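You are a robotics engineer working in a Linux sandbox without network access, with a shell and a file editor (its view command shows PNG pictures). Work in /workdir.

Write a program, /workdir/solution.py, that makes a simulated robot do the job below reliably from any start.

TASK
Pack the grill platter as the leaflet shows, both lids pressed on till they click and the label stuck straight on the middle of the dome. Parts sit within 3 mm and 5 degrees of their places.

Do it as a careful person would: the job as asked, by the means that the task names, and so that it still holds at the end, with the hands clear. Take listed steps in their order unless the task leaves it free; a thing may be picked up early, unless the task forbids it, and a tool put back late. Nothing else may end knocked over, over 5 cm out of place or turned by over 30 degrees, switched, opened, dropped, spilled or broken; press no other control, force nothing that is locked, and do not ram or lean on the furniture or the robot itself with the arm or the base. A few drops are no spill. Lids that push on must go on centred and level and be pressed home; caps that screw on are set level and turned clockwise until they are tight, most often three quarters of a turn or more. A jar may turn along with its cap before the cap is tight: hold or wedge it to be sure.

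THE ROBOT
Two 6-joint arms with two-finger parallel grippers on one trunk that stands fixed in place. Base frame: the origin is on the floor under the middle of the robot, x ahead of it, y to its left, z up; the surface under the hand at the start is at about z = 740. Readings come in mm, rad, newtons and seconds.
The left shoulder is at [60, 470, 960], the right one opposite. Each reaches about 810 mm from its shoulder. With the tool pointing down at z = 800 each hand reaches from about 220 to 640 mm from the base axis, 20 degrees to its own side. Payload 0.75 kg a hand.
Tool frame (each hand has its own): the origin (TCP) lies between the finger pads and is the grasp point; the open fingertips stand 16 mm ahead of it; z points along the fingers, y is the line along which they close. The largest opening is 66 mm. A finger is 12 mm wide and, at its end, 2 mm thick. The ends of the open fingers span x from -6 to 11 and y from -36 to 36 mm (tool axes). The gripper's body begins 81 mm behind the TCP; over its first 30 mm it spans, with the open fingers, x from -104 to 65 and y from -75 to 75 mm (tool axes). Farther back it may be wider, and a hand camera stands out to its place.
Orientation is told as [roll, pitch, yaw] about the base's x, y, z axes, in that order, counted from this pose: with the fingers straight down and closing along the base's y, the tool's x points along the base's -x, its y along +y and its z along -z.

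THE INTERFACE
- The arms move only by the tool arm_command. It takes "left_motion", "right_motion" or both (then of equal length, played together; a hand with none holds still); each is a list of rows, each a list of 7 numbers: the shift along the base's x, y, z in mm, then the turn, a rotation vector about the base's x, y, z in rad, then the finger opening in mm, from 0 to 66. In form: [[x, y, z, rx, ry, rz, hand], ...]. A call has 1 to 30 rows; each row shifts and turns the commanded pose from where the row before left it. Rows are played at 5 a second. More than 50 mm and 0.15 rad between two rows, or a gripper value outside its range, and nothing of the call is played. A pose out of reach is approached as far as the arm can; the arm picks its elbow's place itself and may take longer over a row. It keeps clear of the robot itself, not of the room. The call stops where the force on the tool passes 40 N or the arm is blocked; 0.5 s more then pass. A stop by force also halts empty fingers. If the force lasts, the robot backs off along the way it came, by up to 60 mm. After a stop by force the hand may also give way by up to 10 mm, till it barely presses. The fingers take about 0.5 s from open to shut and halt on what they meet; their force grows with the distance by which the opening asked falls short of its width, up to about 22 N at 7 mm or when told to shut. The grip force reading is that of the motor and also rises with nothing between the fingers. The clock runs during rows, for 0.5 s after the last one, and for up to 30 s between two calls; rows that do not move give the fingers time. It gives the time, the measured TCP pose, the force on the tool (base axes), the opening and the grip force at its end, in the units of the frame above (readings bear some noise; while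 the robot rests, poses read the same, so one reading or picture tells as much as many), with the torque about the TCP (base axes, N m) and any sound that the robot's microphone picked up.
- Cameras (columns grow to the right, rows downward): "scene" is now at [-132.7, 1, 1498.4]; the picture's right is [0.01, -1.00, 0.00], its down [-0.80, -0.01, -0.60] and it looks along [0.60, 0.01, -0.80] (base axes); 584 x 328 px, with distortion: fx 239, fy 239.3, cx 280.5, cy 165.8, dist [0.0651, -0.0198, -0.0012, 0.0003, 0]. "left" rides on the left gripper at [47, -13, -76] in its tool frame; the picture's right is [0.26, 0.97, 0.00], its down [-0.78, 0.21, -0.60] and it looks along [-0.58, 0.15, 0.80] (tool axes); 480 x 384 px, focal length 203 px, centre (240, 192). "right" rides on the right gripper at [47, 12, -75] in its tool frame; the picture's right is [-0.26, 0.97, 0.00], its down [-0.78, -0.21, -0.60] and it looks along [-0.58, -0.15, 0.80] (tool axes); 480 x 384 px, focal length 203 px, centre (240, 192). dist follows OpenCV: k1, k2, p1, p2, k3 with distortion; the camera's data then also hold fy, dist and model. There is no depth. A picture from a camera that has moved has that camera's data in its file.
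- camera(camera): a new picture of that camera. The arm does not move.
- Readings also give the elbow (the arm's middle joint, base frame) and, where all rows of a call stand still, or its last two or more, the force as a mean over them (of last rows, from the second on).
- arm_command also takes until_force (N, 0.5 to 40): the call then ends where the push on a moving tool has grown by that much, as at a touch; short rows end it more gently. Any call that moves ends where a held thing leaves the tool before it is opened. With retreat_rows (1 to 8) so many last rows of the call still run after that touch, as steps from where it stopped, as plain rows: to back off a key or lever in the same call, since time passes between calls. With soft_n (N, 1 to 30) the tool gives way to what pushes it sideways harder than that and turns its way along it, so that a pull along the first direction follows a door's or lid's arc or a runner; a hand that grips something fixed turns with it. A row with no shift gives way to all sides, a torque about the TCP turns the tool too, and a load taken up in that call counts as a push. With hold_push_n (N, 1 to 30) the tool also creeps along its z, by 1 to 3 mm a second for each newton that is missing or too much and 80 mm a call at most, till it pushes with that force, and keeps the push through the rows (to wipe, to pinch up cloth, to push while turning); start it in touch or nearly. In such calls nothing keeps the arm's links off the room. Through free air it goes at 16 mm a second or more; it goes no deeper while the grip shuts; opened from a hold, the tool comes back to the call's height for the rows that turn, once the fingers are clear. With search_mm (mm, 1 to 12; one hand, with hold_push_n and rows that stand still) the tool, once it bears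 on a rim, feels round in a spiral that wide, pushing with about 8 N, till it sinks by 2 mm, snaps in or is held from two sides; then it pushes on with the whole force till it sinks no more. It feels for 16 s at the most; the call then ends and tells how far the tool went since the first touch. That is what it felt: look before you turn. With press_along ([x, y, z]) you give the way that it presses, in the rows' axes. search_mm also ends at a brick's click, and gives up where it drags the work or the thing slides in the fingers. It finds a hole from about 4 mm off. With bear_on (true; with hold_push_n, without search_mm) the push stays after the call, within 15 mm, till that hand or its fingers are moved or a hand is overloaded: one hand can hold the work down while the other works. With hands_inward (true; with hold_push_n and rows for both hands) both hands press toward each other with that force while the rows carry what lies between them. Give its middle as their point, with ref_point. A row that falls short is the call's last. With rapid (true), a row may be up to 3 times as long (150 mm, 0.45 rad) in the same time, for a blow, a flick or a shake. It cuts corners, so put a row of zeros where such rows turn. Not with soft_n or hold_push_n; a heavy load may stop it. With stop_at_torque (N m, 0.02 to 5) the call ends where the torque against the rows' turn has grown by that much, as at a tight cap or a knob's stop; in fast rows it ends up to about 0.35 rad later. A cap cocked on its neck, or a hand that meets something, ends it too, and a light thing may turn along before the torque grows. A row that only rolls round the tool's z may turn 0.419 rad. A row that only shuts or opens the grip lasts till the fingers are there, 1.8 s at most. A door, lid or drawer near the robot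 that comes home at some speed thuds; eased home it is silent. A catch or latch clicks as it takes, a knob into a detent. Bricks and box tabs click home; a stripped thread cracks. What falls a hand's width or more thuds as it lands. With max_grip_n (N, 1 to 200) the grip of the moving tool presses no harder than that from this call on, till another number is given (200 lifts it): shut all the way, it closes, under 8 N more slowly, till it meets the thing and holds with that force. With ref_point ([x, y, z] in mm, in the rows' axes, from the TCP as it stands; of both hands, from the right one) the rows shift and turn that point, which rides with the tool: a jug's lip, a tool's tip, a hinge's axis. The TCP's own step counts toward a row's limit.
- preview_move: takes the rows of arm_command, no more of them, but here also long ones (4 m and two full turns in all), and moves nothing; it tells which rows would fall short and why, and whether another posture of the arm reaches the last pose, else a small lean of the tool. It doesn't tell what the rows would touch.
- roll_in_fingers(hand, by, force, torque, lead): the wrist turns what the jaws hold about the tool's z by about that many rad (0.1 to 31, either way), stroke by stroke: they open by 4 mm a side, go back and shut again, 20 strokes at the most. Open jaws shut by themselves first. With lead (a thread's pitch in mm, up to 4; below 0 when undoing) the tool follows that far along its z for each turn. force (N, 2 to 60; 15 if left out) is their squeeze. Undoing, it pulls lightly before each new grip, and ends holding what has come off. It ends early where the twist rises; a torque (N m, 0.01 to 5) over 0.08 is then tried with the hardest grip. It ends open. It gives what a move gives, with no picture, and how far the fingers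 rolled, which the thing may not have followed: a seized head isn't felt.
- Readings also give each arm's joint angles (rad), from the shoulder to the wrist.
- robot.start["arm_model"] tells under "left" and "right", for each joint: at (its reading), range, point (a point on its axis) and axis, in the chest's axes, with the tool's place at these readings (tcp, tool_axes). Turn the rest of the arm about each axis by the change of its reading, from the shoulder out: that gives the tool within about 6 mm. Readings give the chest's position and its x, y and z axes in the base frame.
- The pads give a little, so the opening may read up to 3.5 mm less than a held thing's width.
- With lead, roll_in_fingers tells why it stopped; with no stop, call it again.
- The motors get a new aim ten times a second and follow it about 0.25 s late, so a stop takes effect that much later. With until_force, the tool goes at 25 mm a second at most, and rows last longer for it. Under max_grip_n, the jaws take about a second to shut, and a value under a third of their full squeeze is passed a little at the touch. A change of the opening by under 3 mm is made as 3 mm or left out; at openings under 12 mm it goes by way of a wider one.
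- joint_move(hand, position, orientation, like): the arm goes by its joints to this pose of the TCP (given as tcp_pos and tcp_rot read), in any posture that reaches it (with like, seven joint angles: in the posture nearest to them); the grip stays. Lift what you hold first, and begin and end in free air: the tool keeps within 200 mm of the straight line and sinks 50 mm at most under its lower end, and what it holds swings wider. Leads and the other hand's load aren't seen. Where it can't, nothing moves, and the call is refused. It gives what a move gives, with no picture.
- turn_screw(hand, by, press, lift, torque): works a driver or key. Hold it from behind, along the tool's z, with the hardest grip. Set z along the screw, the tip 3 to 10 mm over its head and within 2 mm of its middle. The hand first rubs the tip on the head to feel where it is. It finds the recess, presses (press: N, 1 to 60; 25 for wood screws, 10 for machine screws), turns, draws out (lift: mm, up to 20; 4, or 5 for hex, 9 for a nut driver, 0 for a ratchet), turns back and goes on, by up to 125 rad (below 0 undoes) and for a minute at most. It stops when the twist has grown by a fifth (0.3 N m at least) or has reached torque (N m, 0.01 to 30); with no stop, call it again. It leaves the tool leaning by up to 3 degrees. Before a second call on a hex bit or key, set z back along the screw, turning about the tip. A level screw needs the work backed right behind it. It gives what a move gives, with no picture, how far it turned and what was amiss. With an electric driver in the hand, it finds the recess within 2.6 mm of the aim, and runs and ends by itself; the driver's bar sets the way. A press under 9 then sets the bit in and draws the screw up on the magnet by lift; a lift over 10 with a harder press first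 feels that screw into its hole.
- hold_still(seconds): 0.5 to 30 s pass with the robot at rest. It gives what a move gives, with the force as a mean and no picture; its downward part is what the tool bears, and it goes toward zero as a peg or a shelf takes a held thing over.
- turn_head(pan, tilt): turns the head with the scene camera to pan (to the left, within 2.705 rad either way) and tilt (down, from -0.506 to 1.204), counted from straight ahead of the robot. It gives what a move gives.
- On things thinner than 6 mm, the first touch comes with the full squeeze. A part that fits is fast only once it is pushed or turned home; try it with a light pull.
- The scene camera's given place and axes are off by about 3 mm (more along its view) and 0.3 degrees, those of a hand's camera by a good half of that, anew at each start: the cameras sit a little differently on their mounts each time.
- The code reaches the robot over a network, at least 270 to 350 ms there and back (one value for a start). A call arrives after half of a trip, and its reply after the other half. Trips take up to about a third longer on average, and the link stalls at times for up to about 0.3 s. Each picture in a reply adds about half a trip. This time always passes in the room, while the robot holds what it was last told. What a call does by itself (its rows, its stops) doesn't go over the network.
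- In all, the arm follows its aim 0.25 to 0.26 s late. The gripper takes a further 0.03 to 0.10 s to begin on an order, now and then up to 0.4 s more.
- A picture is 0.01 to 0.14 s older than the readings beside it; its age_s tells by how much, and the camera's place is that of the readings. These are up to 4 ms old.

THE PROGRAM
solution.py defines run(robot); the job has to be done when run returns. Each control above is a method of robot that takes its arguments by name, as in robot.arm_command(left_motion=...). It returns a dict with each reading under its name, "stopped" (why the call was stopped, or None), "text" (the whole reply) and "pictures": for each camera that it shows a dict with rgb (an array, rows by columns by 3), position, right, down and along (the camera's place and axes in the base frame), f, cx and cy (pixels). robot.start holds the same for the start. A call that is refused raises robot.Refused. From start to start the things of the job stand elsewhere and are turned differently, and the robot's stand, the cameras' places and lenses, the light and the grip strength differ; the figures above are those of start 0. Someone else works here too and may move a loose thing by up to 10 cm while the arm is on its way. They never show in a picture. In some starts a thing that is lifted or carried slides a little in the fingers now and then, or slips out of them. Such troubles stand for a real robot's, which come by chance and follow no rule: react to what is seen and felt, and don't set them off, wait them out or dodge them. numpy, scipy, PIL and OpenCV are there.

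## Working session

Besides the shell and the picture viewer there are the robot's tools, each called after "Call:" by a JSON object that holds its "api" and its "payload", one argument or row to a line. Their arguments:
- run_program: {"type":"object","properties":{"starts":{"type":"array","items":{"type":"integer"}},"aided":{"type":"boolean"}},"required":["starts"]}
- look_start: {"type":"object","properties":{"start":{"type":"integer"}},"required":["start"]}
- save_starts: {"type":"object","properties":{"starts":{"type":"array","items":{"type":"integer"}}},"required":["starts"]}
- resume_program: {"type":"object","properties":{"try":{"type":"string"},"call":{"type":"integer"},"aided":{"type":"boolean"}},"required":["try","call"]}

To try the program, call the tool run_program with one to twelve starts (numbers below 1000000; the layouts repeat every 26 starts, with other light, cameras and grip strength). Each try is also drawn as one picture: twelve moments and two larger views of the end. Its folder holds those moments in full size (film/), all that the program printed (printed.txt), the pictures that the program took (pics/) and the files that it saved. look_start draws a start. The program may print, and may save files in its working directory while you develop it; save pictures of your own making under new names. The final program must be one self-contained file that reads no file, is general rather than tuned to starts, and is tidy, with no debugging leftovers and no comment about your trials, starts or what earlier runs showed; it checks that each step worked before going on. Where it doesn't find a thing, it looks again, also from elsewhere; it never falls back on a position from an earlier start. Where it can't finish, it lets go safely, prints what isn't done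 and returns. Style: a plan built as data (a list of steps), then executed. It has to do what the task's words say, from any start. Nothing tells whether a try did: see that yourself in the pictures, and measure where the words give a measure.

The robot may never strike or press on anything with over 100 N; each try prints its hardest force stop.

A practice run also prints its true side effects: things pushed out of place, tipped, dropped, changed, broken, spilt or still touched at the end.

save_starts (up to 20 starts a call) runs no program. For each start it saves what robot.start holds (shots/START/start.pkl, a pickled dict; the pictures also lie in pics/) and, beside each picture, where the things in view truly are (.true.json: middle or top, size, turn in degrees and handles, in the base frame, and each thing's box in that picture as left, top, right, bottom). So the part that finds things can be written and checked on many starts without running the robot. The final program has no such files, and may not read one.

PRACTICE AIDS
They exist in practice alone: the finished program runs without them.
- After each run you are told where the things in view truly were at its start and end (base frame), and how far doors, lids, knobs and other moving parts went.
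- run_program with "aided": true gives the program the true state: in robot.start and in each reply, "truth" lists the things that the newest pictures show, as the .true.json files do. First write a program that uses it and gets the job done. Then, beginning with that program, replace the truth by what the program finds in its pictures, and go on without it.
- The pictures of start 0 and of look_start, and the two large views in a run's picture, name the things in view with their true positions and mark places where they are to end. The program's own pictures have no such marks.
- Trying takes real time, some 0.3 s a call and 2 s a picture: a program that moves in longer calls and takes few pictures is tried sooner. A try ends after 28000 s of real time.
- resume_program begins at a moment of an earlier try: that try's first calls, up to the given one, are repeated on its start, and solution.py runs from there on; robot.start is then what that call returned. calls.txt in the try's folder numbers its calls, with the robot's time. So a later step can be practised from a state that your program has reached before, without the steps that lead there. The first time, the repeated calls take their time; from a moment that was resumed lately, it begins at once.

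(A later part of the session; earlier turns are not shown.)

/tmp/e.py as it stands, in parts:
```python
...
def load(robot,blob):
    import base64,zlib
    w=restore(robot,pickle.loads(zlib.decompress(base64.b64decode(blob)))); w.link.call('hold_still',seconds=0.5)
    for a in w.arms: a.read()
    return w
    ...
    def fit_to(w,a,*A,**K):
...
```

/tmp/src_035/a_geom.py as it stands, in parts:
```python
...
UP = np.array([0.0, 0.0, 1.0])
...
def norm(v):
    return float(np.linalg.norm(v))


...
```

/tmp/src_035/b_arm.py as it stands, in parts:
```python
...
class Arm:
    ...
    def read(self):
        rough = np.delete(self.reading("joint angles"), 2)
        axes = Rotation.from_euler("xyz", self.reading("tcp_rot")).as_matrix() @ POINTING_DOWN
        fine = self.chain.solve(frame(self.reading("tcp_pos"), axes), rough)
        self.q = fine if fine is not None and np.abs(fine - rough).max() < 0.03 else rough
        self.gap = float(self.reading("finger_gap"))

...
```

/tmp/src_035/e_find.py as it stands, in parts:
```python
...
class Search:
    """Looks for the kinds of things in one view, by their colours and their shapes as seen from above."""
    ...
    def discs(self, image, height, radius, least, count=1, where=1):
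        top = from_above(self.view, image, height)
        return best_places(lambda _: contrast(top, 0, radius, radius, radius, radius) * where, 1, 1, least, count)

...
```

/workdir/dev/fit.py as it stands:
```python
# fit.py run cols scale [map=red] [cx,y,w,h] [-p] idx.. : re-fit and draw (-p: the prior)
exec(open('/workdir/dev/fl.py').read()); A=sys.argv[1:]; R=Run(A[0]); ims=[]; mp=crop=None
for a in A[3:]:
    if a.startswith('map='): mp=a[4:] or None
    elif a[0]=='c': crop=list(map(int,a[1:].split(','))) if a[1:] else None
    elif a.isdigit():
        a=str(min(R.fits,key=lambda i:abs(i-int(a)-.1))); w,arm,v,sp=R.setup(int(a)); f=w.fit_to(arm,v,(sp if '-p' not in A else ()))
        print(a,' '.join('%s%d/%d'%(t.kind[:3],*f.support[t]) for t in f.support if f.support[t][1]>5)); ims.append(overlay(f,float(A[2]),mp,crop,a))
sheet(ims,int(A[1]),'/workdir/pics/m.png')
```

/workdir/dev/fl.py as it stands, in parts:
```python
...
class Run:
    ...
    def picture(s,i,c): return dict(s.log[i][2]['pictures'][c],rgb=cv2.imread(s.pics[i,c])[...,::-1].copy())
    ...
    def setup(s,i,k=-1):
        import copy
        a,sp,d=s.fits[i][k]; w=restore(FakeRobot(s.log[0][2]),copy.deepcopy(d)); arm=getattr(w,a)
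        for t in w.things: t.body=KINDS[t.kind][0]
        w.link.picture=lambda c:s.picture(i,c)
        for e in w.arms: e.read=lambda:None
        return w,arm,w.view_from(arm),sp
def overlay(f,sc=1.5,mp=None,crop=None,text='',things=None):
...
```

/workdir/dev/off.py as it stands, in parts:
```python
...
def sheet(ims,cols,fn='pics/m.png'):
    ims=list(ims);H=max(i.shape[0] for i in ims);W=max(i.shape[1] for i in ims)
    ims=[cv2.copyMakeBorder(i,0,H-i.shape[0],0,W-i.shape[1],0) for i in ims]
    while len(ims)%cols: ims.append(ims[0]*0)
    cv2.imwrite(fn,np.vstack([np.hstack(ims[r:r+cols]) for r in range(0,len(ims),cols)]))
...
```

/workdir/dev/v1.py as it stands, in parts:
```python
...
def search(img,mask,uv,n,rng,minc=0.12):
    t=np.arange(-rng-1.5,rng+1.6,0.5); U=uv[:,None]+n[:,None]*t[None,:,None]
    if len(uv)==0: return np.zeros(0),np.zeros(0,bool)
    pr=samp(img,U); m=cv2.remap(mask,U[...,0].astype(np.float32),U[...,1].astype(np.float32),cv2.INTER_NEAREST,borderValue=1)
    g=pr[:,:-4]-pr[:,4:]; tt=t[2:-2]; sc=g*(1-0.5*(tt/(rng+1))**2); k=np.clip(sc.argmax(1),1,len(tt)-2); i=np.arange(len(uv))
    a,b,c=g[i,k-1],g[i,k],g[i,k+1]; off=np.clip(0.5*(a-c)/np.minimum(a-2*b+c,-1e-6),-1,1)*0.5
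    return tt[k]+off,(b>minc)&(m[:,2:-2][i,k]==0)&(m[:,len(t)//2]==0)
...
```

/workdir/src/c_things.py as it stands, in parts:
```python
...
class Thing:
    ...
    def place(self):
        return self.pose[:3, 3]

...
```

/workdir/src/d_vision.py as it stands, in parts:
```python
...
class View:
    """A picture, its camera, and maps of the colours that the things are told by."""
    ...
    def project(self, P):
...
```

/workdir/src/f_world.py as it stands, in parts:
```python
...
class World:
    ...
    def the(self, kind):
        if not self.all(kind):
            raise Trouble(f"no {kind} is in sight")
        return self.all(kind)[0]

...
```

```bash
cd /workdir && for s in 9 10 12; do grep -B9 -A3 "TROUBLE the cup lid" runs/037_start$s/trace.txt | cut -c1-170; echo; done; grep -B12 -A1 "TROUBLE the plain" runs/037_start13/trace.txt | cut -c1-170
```

```text
    341 press 2.5 miss [  0.5   1.5   2.4] F [ -1.8  -1.1   7.1] clicks 0 
  344 look r [  0.3  -0.2  -0.5] [ -0.1  -0.0   0.1] tra22/111 pla38/64 che0/11 sau7/12 cup19/85 dom24/51
  344 look r [  0.3  -0.2  -0.5] [ -0.1  -0.0   0.1] tra22/110 pla38/64 che0/11 sau7/12 cup30/89 dom24/51
  344 look r [  0.2  -0.4  -0.2] [ -0.2  -0.1   0.1] tra25/111 che0/11 sau6/12 cup95/98 dom24/52
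  344 look r [  0.2  -0.2  -0.2] [ -0.2  -0.1   0.2] tra24/111 pla37/63 che0/11 sau7/12 cup94/98 dom26/52
   went [-83.3  -3.5  -0.1] truth [  1.3   1.8] z[740.0, 751.0] yaw -78 tilt 0
344 PICK left cup lid [540.7 -24.8 739.8] tilt 37 stretch 0.934
  349 look l [ -0.7  -1.3   1.6] [ -0.2   0.1   0.0] tra37/40 cup55/106
  351 look l [ -0.4  -0.5   0.5] [  0.0  -0.1  -0.1] tra27/31 cup43/109
TROUBLE the cup lid isn't where it should be
   358 found cup lid [538.1 -25.8 740.0] 0 truth [  3.9   2.8] z[740.0, 751.0] yaw -78 tilt 0
358 PICK left cup lid [538.1 -25.8 740.0] tilt 37 stretch 0.932
  361 look l [ -0.1   0.4   0.3] [  0.0   0.2   0.1] tra47/48 che5/18 cup86/101

    359 press 2.5 miss [  0.5   0.2   1.5] F [  1.0   1.4   4.4] clicks 0 
  362 look r [  0.4  -0.1   0.3] [  0.0   0.0  -0.1] tra42/144 che3/11 cup6/88 dom54/82
  362 look r [  0.4  -0.1   0.3] [  0.0   0.0  -0.1] tra42/143 che3/11 cup9/88 dom54/82
  362 look r [  0.5  -0.2   0.4] [  0.0   0.0  -0.1] tra40/143 che3/11 cup96/98 dom53/82
  362 look r [  0.4  -0.1   0.4] [  0.0   0.0  -0.1] tra43/141 che3/11 cup96/98 dom53/82
   went [-81.2  27.2  -0.1] truth [  2.9   1.4] z[740.0, 751.0] yaw -91 tilt 0
362 PICK left cup lid [511.1   0.6 739.9] tilt 32 stretch 0.911
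  367 look l [  0.2  -0.4  -0.7] [ -0.0  -0.2  -0.3] tra61/64 cup47/103
  369 look l [  0.4  -0.7   1.1] [ -0.2  -0.1   0.1] tra64/83 che9/28 cup36/108
TROUBLE the cup lid isn't where it should be
   376 found cup lid [509.6  -2.2 740.0] 0 truth [  4.4   4.2] z[740.0, 751.0] yaw -91 tilt 0
376 PICK left cup lid [509.6  -2.2 740.0] tilt 27 stretch 0.927
  379 look l [ -0.3   0.4   0.1] [  0.0   0.1  -0.1] tra60/62 cup92/96

    256 ease [  2.0  -0.1   0.0] -> [ -0.5  -0.3  -0.9] 0.7deg
  257 look l [ -0.4  -0.3  -0.3] [ -0.0   0.0  -0.1] tra107/127 but64/64 cup0/21
  257 look l [ -0.4  -0.3  -0.3] [ -0.0   0.0  -0.1] tra110/131 but64/64 cup0/21
    258 ease [ -0.1  -0.1 -11.8] -> [ -0.3   0.8  -1.3] 0.8deg
  261 look l [  0.3   0.7   0.3] [  0.1  -0.1  -0.0] tra214/237 cup7/30
261 SET butter cup off [  0.8  -0.7   0.0] truth [ -2.5  -1.3] z[744.0, 776.0] yaw -93 tilt 0 | tray truth [ -1.7  -1.1] 
261 STEP 12 close the butter cup t 599.7
261 DRAG right [600.3  -2.9 740.0] [-90.0   0.0   0.0] tilt 41
  265 look r [  1.6  -1.4  -1.7] [  0.1  -0.0  -0.0] tra46/52 pla25/44 cup0/107 dom43/72
TROUBLE the cup lid isn't where it should be
   272 found cup lid [559.0 -54.0 740.0] 0 truth [  2.0  -1.0] z[740.0, 751.0] yaw -84 tilt 0
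272 DRAG right [559.0 -54.0 740.0] [-45.0  77.9   0.0] tilt 32
  275 look r [ -0.6  -0.2  -0.4] [ -0.1   0.1   0.0] tra10/10 cup62/62

  6 look l [  0.3   1.0   0.3] [ -0.2   0.9  -2.3] tra705/772 lab42/47 cup21/23 dom83/83
  8 look l [  1.4   0.3  -0.5] [ -0.0  -0.1  -0.0] tra856/908 cup24/29
  11 look r [  3.6   1.7  -0.4] [  0.4  -1.1  -2.8] tra479/552 lab77/82 sau16/27 cup12/12
  13 look r [  0.7  -0.4   0.0] [  0.1   0.0   0.2] tra548/624 sau6/31
15 STEP 1 pack a plain patty t 55.0
15 PICK left plain patty [361.9 -112.8 748.0] tilt 27 stretch 0.930
  18 look l [  3.6   1.0   1.2] [ -0.3  -0.2  -0.2] cup32/33
  20 look l [ -0.0   0.4   0.4] [  0.1   0.0  -0.0] cup15/15
    21 ease [ -1.0   0.4 -24.5] -> [  0.6   1.1   2.4] 0.9deg
    22 ease [  0.6   1.1   2.4] -> [ -1.7   5.2  -8.0] 0.7deg
    23 ease [ -1.7   5.2  -8.0] -> [ -1.5   3.8  -6.4] 1.0deg
    24 ease [ -1.5   3.8  -6.4] -> [ -1.8   3.5  -6.2] 1.0deg
TROUBLE the plain patty didn't come between the fingers
   31 found plain patty [361.6 -110.7 748.0] 0 truth [ -2.6  -0.3] z[748.0, 766.0] yaw -89 tilt 0
```

```bash
cd /workdir && grep found runs/037_start7/trace.txt | cut -c1-120 | tail -5; cat dev/pic.py | head -20; python3 - <<'E'
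import cv2,glob,numpy as np
ims=[]
for s,k in ((7,1),(14,-1),(15,-2),(13,1)):
    f=sorted(glob.glob('/workdir/runs/037_start%d/pics/*scene.png'%s)); print(s,[x.split('/')[-1] for x in f])
    ims.append(cv2.resize(cv2.imread(f[k]),None,fx=1.6,fy=1.6,interpolation=cv2.INTER_CUBIC))
cv2.imwrite('/workdir/pics/m.png',np.vstack([np.hstack(ims[:2]),np.hstack(ims[2:])]))
E
```

```text
   4 found sausage [331.4 108.1 748.0] 90 truth [  1.6 -10.1] z[748.0, 771.0] yaw -90 tilt 0
   4 found sausage [330.0 248.8 748.0] 91 truth [  2.0 -10.8] z[748.0, 771.0] yaw -90 tilt 0
   4 found butter cup [841.2 233.1 740.0] 0 truth [-328.2 -306.1] z[740.0, 772.0] yaw -101 tilt 0
   4 found cup lid [592.6   5.7 740.0] 0 truth [  2.4 -11.7] z[740.0, 751.0] yaw -110 tilt 0
   4 found dome [449.0 564.4 740.0] 6 truth [  7.0 -19.4] z[740.0, 802.0] yaw 8 tilt 0
import sys,pickle,glob,cv2,numpy as np
# pic.py run cols scale idx... (log indices; idx:x,y,w,h crops in upright picture)
run=sys.argv[1]; run=run if '/' in run else sorted(glob.glob('runs/%s*'%run))[0]
log=pickle.load(open(run+'/log.pkl','rb')); files=sorted(glob.glob(run+'/pics/*.png')); n={c:[f for f in files if f.endswith(c+'.png')] for c in('scene','left','right')}; m={}
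for i,(name,kw,rep) in enumerate(log):
    for c in rep.get('pictures',{}): m[i]=n[c].pop(0)
cols,sc=int(sys.argv[2]),float(sys.argv[3]); ims=[]; crop=None; want=[]
for a in sys.argv[4:]:
    if a[0]=='c': crop=list(map(int,a[1:].split(','))) if a[1:] else None; continue
    if '-' in a: lo,hi=a.split('-')[:2]; cam=(a.split('-')+[''])[2]; want+=[(i,crop) for i in m if int(lo)<=i<=int(hi) and cam in m[i]]
    else: want.append((min(m,key=lambda i:abs(i-int(a)-.1)),crop))
for k,crop in want:
    f=m[k]; i=cv2.imread(f)
    if 'scene' not in f: i=i[::-1,::-1]
    if crop: x,y,w,h=crop; i=i[y:y+h,x:x+w]
    i=cv2.resize((255*(i/255.)**.8).astype(np.uint8),None,fx=sc,fy=sc,interpolation=cv2.INTER_CUBIC if sc>=1 else cv2.INTER_AREA); cv2.putText(i,'%d %s'%(k,f.split('_')[-1][:-4]),(3,14),0,.5,(0,255,255)); ims.append(i)
H=max(i.shape[0] for i in ims);W=max(i.shape[1] for i in ims)
ims=[cv2.copyMakeBorder(i,0,H-i.shape[0],0,W-i.shape[1],0) for i in ims]
while len(ims)%cols: ims.append(ims[0]*0)
cv2.imwrite('pics/m.png',np.vstack([np.hstack(ims[r:r+cols]) for r in range(0,len(ims),cols)]))
7 ['000_scene.png', '006_scene.png', '299_scene.png', '303_scene.png', '307_scene.png', '311_scene.png']
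14 ['000_scene.png', '006_scene.png', '091_scene.png', '513_scene.png', '517_scene.png', '519_scene.png', '521_scene.png', '535_scene.png', '537_scene.png', '539_scene.png', '541_scene.png', '555_scene.png', '557_scene.png', '559_scene.png', '561_scene.png', '575_scene.png', '577_scene.png', '579_scene.png', '581_scene.png']
15 ['000_scene.png', '006_scene.png', '226_scene.png', '461_scene.png', '463_scene.png', '465_scene.png', '490_scene.png', '492_scene.png', '494_scene.png', '498_scene.png', '502_scene.png']
13 ['000_scene.png', '006_scene.png', '042_scene.png', '147_scene.png', '169_scene.png', '193_scene.png', '216_scene.png']
```

View /workdir/pics/m.png

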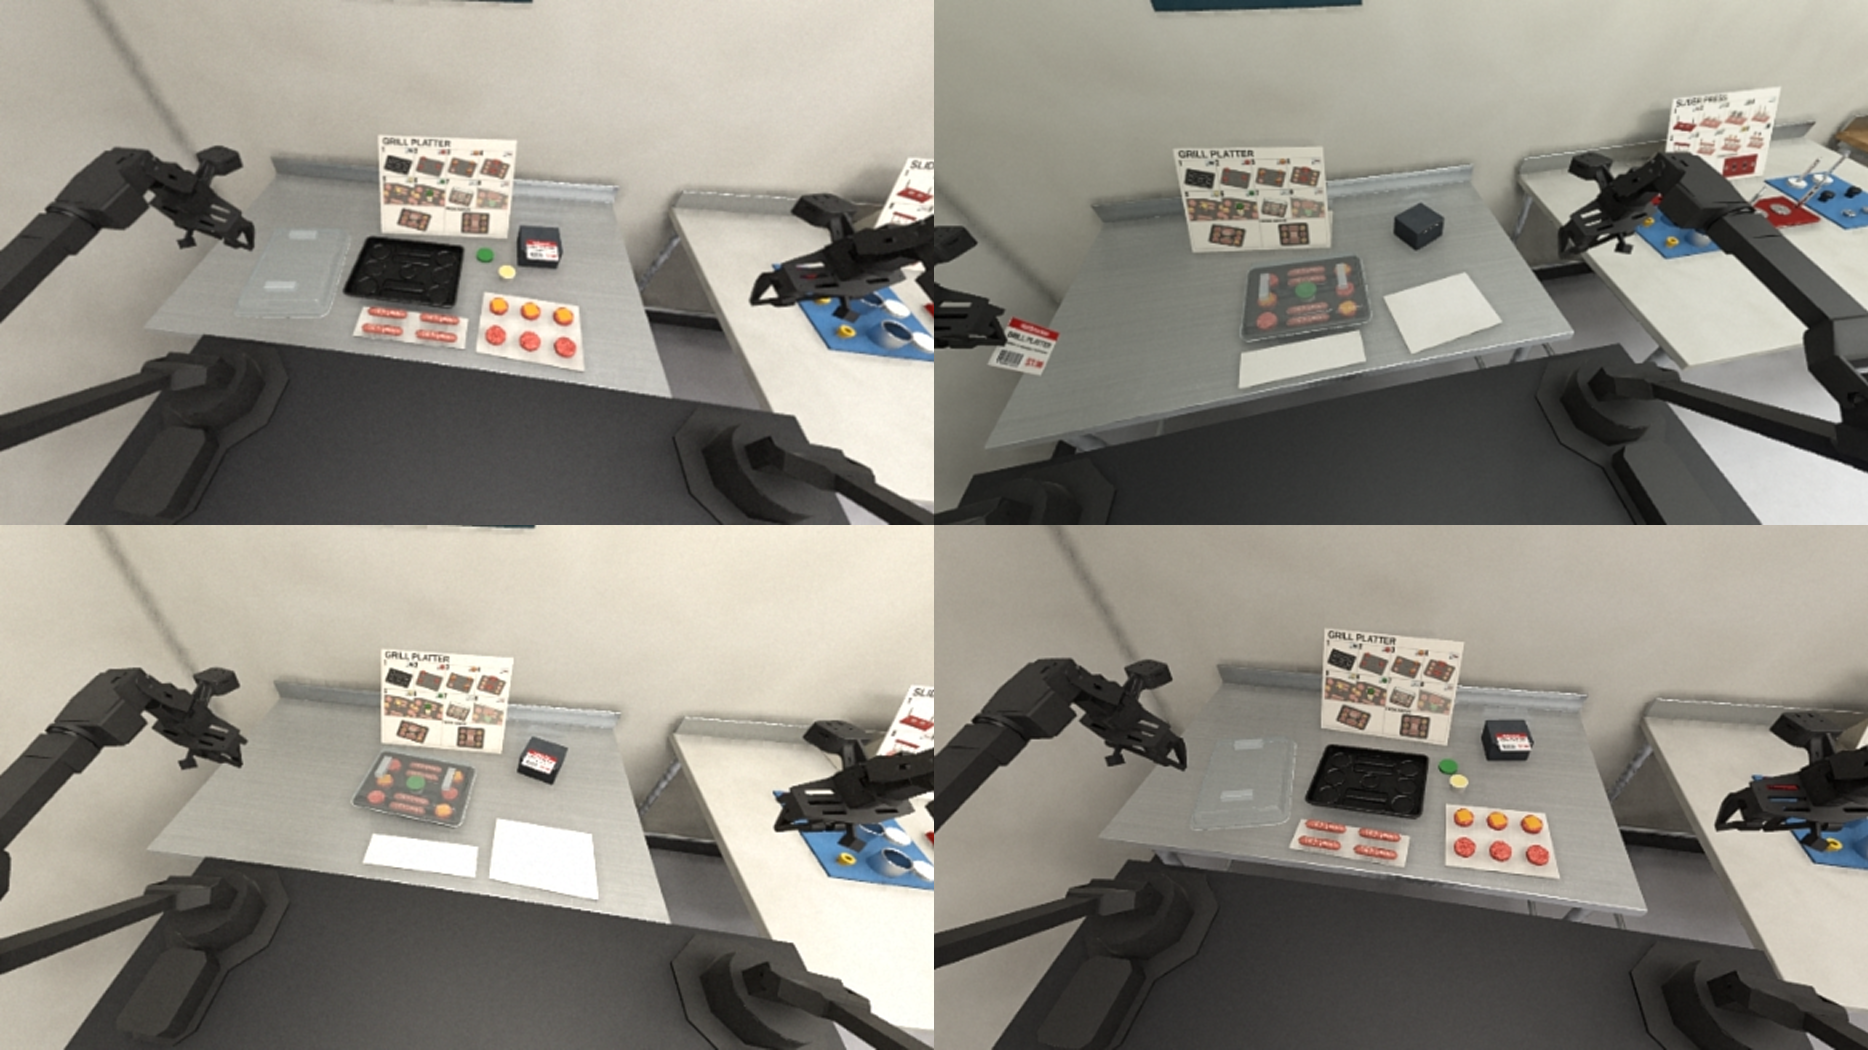

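```bash
cd /workdir && cat > dev/s1.py <<'E'
# search margins on recorded head pictures (first look of each aided run) and shots
exec(open('/workdir/dev/fl.py').read())
import json
from multiprocessing import Pool
cv2.setNumThreads(1)
def cases():
    for r in sorted(glob.glob('/workdir/runs/03[5-9]*')+glob.glob('/workdir/runs/0[4-9]*')):
        if not os.path.exists(r+'/state00.pkl'): continue
        yield ('run',r)
    for s in sorted(glob.glob('/workdir/shots/*')): yield ('shot',s)
def get(c):
    if c[0]=='run':
        R=Run(c[1]); i=min(i for i,cam in R.pics if cam=='scene' and i>0); return View(R.picture(i,'scene')),R.log[i][2].get('truth')
    st=pickle.load(open(c[1]+'/start.pkl','rb')); return View(st['pictures']['scene']),json.load(open(c[1]+'/pics/000_scene.true.json'))['things']
def one(c):
    v,truth=get(c)
    if not truth: return ''
    S=Search(v); out=c[1].split('/')[-1]
    for kind,img,h,r in (('butter cup',S.butter,31,22),('cup lid',np.clip(v.maps['green']*1.5-.2,0,1),8,29)):
        t=[t for t in truth if t['name']==kind]
        if not t: out+=' | -'; continue
        ps=S.discs(img,h,r,.05,4); p=np.array(t[0]['centre'][:2])
        good=[q for q in ps if norm(p-q[1:3])<25]; bad=[q for q in ps if norm(p-q[1:3])>=25]
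        out+=' | %s %.2f false %s'%(kind[:3],good[0][0] if good else 0,' '.join('%.2f@%d,%d'%q[:3] for q in bad[:2]))
        if kind=='butter cup':
            uv=v.project(np.array([[*p,771]]))[0][0]; x,y=uv.round().astype(int); L=v.maps['light'].clip(.7); Y=(v.maps['yellow']/L)[y-3:y+4,x-3:x+4]; k=np.unravel_index(Y.argmax(),Y.shape)
            out+=' Y %.2f R %.2f L %.2f'%(Y[k],(v.maps['red']/L)[y-3:y+4,x-3:x+4][k],S.brightness[y-3:y+4,x-3:x+4][k])
    return out
if __name__=='__main__':
    print('\n'.join(Pool(2).map(one,list(cases()))))
E
export OMP_NUM_THREADS=1 OPENBLAS_NUM_THREADS=1; python3 dev/s1.py
```

```text
035_start1 | but 0.72 false 0.17@857,362 Y 1.08 R 0.64 L 1.43 | cup 0.75 false 
035_start2 | but 0.82 false 0.52@819,219 0.42@849,340 Y 1.07 R 0.65 L 1.45 | cup 0.83 false 0.09@844,-8
035_start3 | but 0.75 false 0.15@448,-229 0.14@439,-144 Y 0.83 R 0.42 L 1.40 | cup 0.77 false 
035_start4 | but 0.78 false 0.70@839,214 0.27@857,327 Y 1.02 R 0.53 L 1.41 | cup 0.74 false 0.11@857,-17
035_start5 | but 0.75 false 0.15@857,56 Y 0.99 R 0.54 L 1.39 | cup 0.72 false 
035_start6 | but 0.88 false 0.66@835,296 0.33@852,410 Y 0.76 R 0.38 L 1.35 | cup 0.80 false 0.08@819,74 0.05@857,291
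037_start10 | but 0.82 false 0.62@840,254 0.44@852,371 Y 0.81 R 0.40 L 1.40 | cup 0.71 false 0.08@857,13
037_start12 | but 0.81 false 0.38@857,241 0.23@398,-220 Y 0.73 R 0.37 L 1.32 | cup 0.69 false 0.14@857,13 0.09@554,-4
037_start13 | but 0.71 false  Y 1.02 R 0.58 L 1.44 | cup 0.72 false 
037_start14 | but 0.73 false  Y 1.03 R 0.59 L 1.47 | cup 0.76 false 
037_start15 | but 0.79 false 0.19@392,-169 0.18@384,-252 Y 0.65 R 0.33 L 1.35 | cup 0.65 false 0.11@557,-37
037_start16 | but 0.67 false 0.74@842,275 0.36@857,386 Y 1.02 R 0.58 L 1.42 | cup 0.73 false 
037_start7 | but 0.70 false 0.72@841,233 0.28@852,353 Y 1.00 R 0.54 L 1.41 | cup 0.72 false 0.08@857,9
037_start9 | but 0.86 false 0.54@857,351 0.09@814,126 Y 1.05 R 0.61 L 1.44 | cup 0.82 false 0.15@857,127
0 | but 0.79 false 0.13@791,182 Y 1.01 R 0.59 L 1.42 | cup 0.81 false 
1 | but 0.71 false  Y 1.11 R 0.68 L 1.46 | cup 0.76 false 
10 | but 0.79 false 0.14@834,27 0.10@855,137 Y 0.87 R 0.46 L 1.43 | cup 0.70 false 0.08@857,13
11 | but 0.88 false 0.19@444,-394 0.11@437,-222 Y 0.91 R 0.47 L 1.46 | cup 0.71 false 
12 | but 0.83 false 0.17@414,-135 0.14@828,22 Y 0.89 R 0.45 L 1.37 | cup 0.72 false 0.14@857,13 0.08@522,4
13 | but 0.61 false  Y 1.04 R 0.61 L 1.46 | cup 0.74 false 
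14 | but 0.71 false  Y 1.03 R 0.61 L 1.47 | cup 0.76 false 
15 | but 0.82 false 0.10@394,-177 0.08@392,-249 Y 0.70 R 0.35 L 1.40 | cup 0.68 false 0.06@518,-48
16 | but 0.67 false 0.13@806,44 0.09@826,158 Y 1.07 R 0.62 L 1.47 | cup 0.79 false 0.12@849,39
17 | but 0.76 false 0.64@857,208 0.12@811,-16 Y 1.06 R 0.62 L 1.43 | cup 0.84 false 0.06@854,-20
18 | but 0.69 false  Y 0.99 R 0.54 L 1.48 | cup 0.71 false 
19 | but 0.73 false 0.25@852,319 0.14@839,80 Y 1.05 R 0.55 L 1.48 | cup 0.75 false 
2 | but 0.80 false 0.06@811,-7 0.06@728,11 Y 1.08 R 0.65 L 1.49 | cup 0.82 false 0.12@844,-9
20 | but 0.73 false 0.17@819,94 0.06@857,212 Y 0.94 R 0.50 L 1.47 | cup 0.77 false 0.15@857,91
21 | but 0.69 false 0.10@844,123 0.07@822,-21 Y 1.11 R 0.65 L 1.45 | cup 0.74 false 
22 | but 0.74 false 0.69@856,258 0.08@854,22 Y 1.10 R 0.67 L 1.52 | cup 0.78 false 0.06@857,16
23 | but 0.78 false 0.09@792,337 0.06@787,147 Y 1.09 R 0.64 L 1.46 | cup 0.81 false 
24 | but 0.85 false 0.13@820,129 0.10@704,450 Y 0.91 R 0.46 L 1.42 | cup 0.78 false 0.19@857,124
25 | but 0.82 false 0.42@857,306 0.21@857,123 Y 0.88 R 0.44 L 1.38 | cup 0.79 false 
3 | but 0.73 false 0.13@778,107 0.13@843,92 Y 0.92 R 0.46 L 1.43 | cup 0.80 false 
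4 | but 0.78 false 0.12@817,-12 0.06@798,187 Y 1.03 R 0.57 L 1.44 | cup 0.77 false 0.13@857,-17
5 | but 0.66 false 0.19@841,60 Y 1.05 R 0.57 L 1.42 | cup 0.67 false 
6 | but 0.84 false 0.43@852,407 0.23@797,57 Y 0.73 R 0.37 L 1.37 | cup 0.75 false 0.06@843,58
7 | but 0.69 false 0.62@845,349 0.13@829,1 Y 1.30 R 0.79 L 0.53 | cup 0.76 false 0.12@857,-10
8 | but 0.73 false 0.50@857,143 0.07@841,-91 Y 1.13 R 0.69 L 1.53 | cup 0.79 false 
9 | but 0.78 false 0.11@816,131 Y 1.10 R 0.67 L 1.46 | cup 0.79 false 0.16@857,130
```

```bash
cd /workdir && python3 dev/fit.py 037_start9 3 1.3 349 351 361 >/dev/null; cp pics/m.png /tmp/a.png; python3 dev/fit.py 037_start10 3 1.3 367 369 379 > /dev/null; python3 -c "
import cv2,numpy as np; cv2.imwrite('pics/m.png',np.vstack([cv2.imread('/tmp/a.png'),cv2.imread('pics/m.png')]))"
```

```text
(no output)
```

View /workdir/pics/m.png

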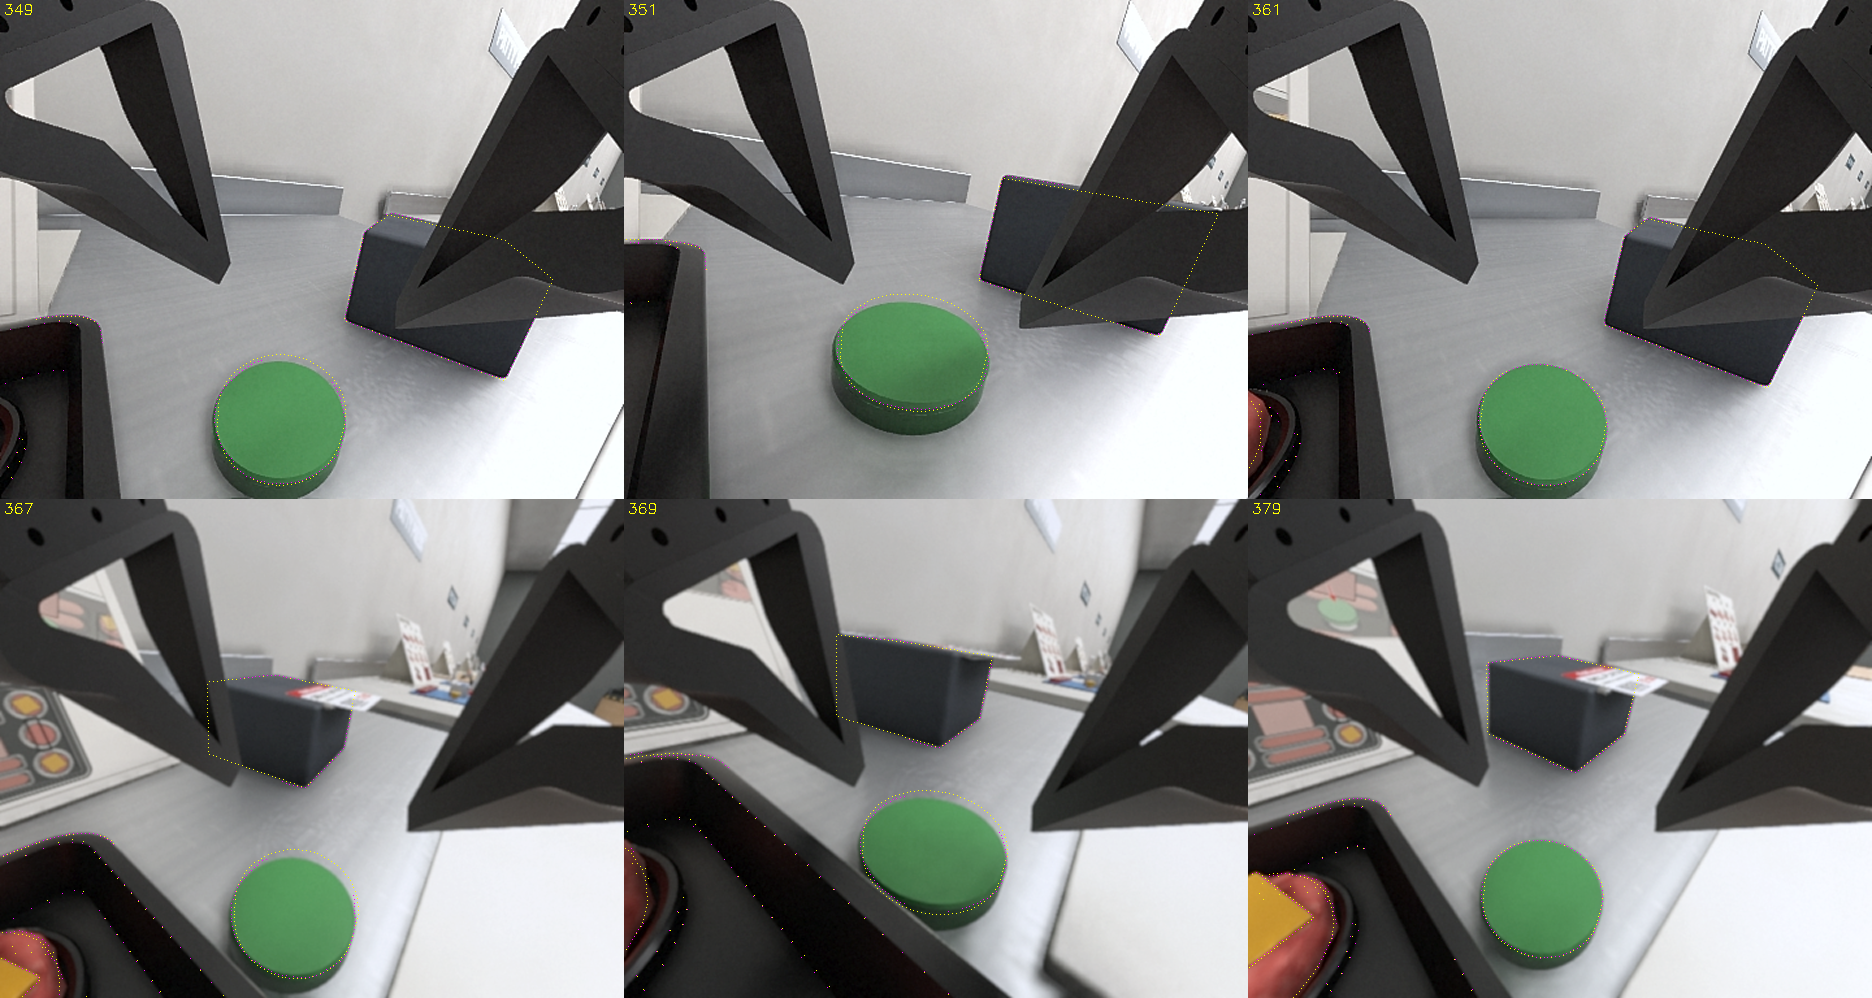

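```bash
cd /workdir && cat > dev/l1.py <<'E'
exec(open('/workdir/dev/fl.py').read())
ims=[]
for r in sys.argv[1:]:
    R=Run(r); tr=open(R.dir+'/trace.txt').read()
    import re
    a=[int(x) for x in re.findall(r'(\d+) PICK \w+ cup lid',tr)][-1]; b=int(re.search(r'(\d+) STEP 13',tr)[1])
    idx=[i for i in sorted(R.fits) if a<=i<=b]
    idx=[idx[k] for k in np.linspace(0,len(idx)-1,8).round().astype(int)]
    for mp in (None,'green'):
      for i in idx:
        w,arm,v,sp=R.setup(i,-1); f=w.fit_to(arm,v,sp); lid=w.the('cup lid'); uv=v.project(lid.place[None]+5*UP)[0][0]; c=(v.size-uv).round().astype(int)
        im=overlay(f,1.4,mp,(max(0,c[0]-85),int(np.clip(c[1]-75,0,384-150)),170,150),'%d %d/%d'%(i,*f.support.get(lid,(0,0))),[lid]); ims.append(im)
sheet(ims,8)
E
python3 dev/l1.py 037_start9 037_start10 037_start12
```

```text
(no output)
```

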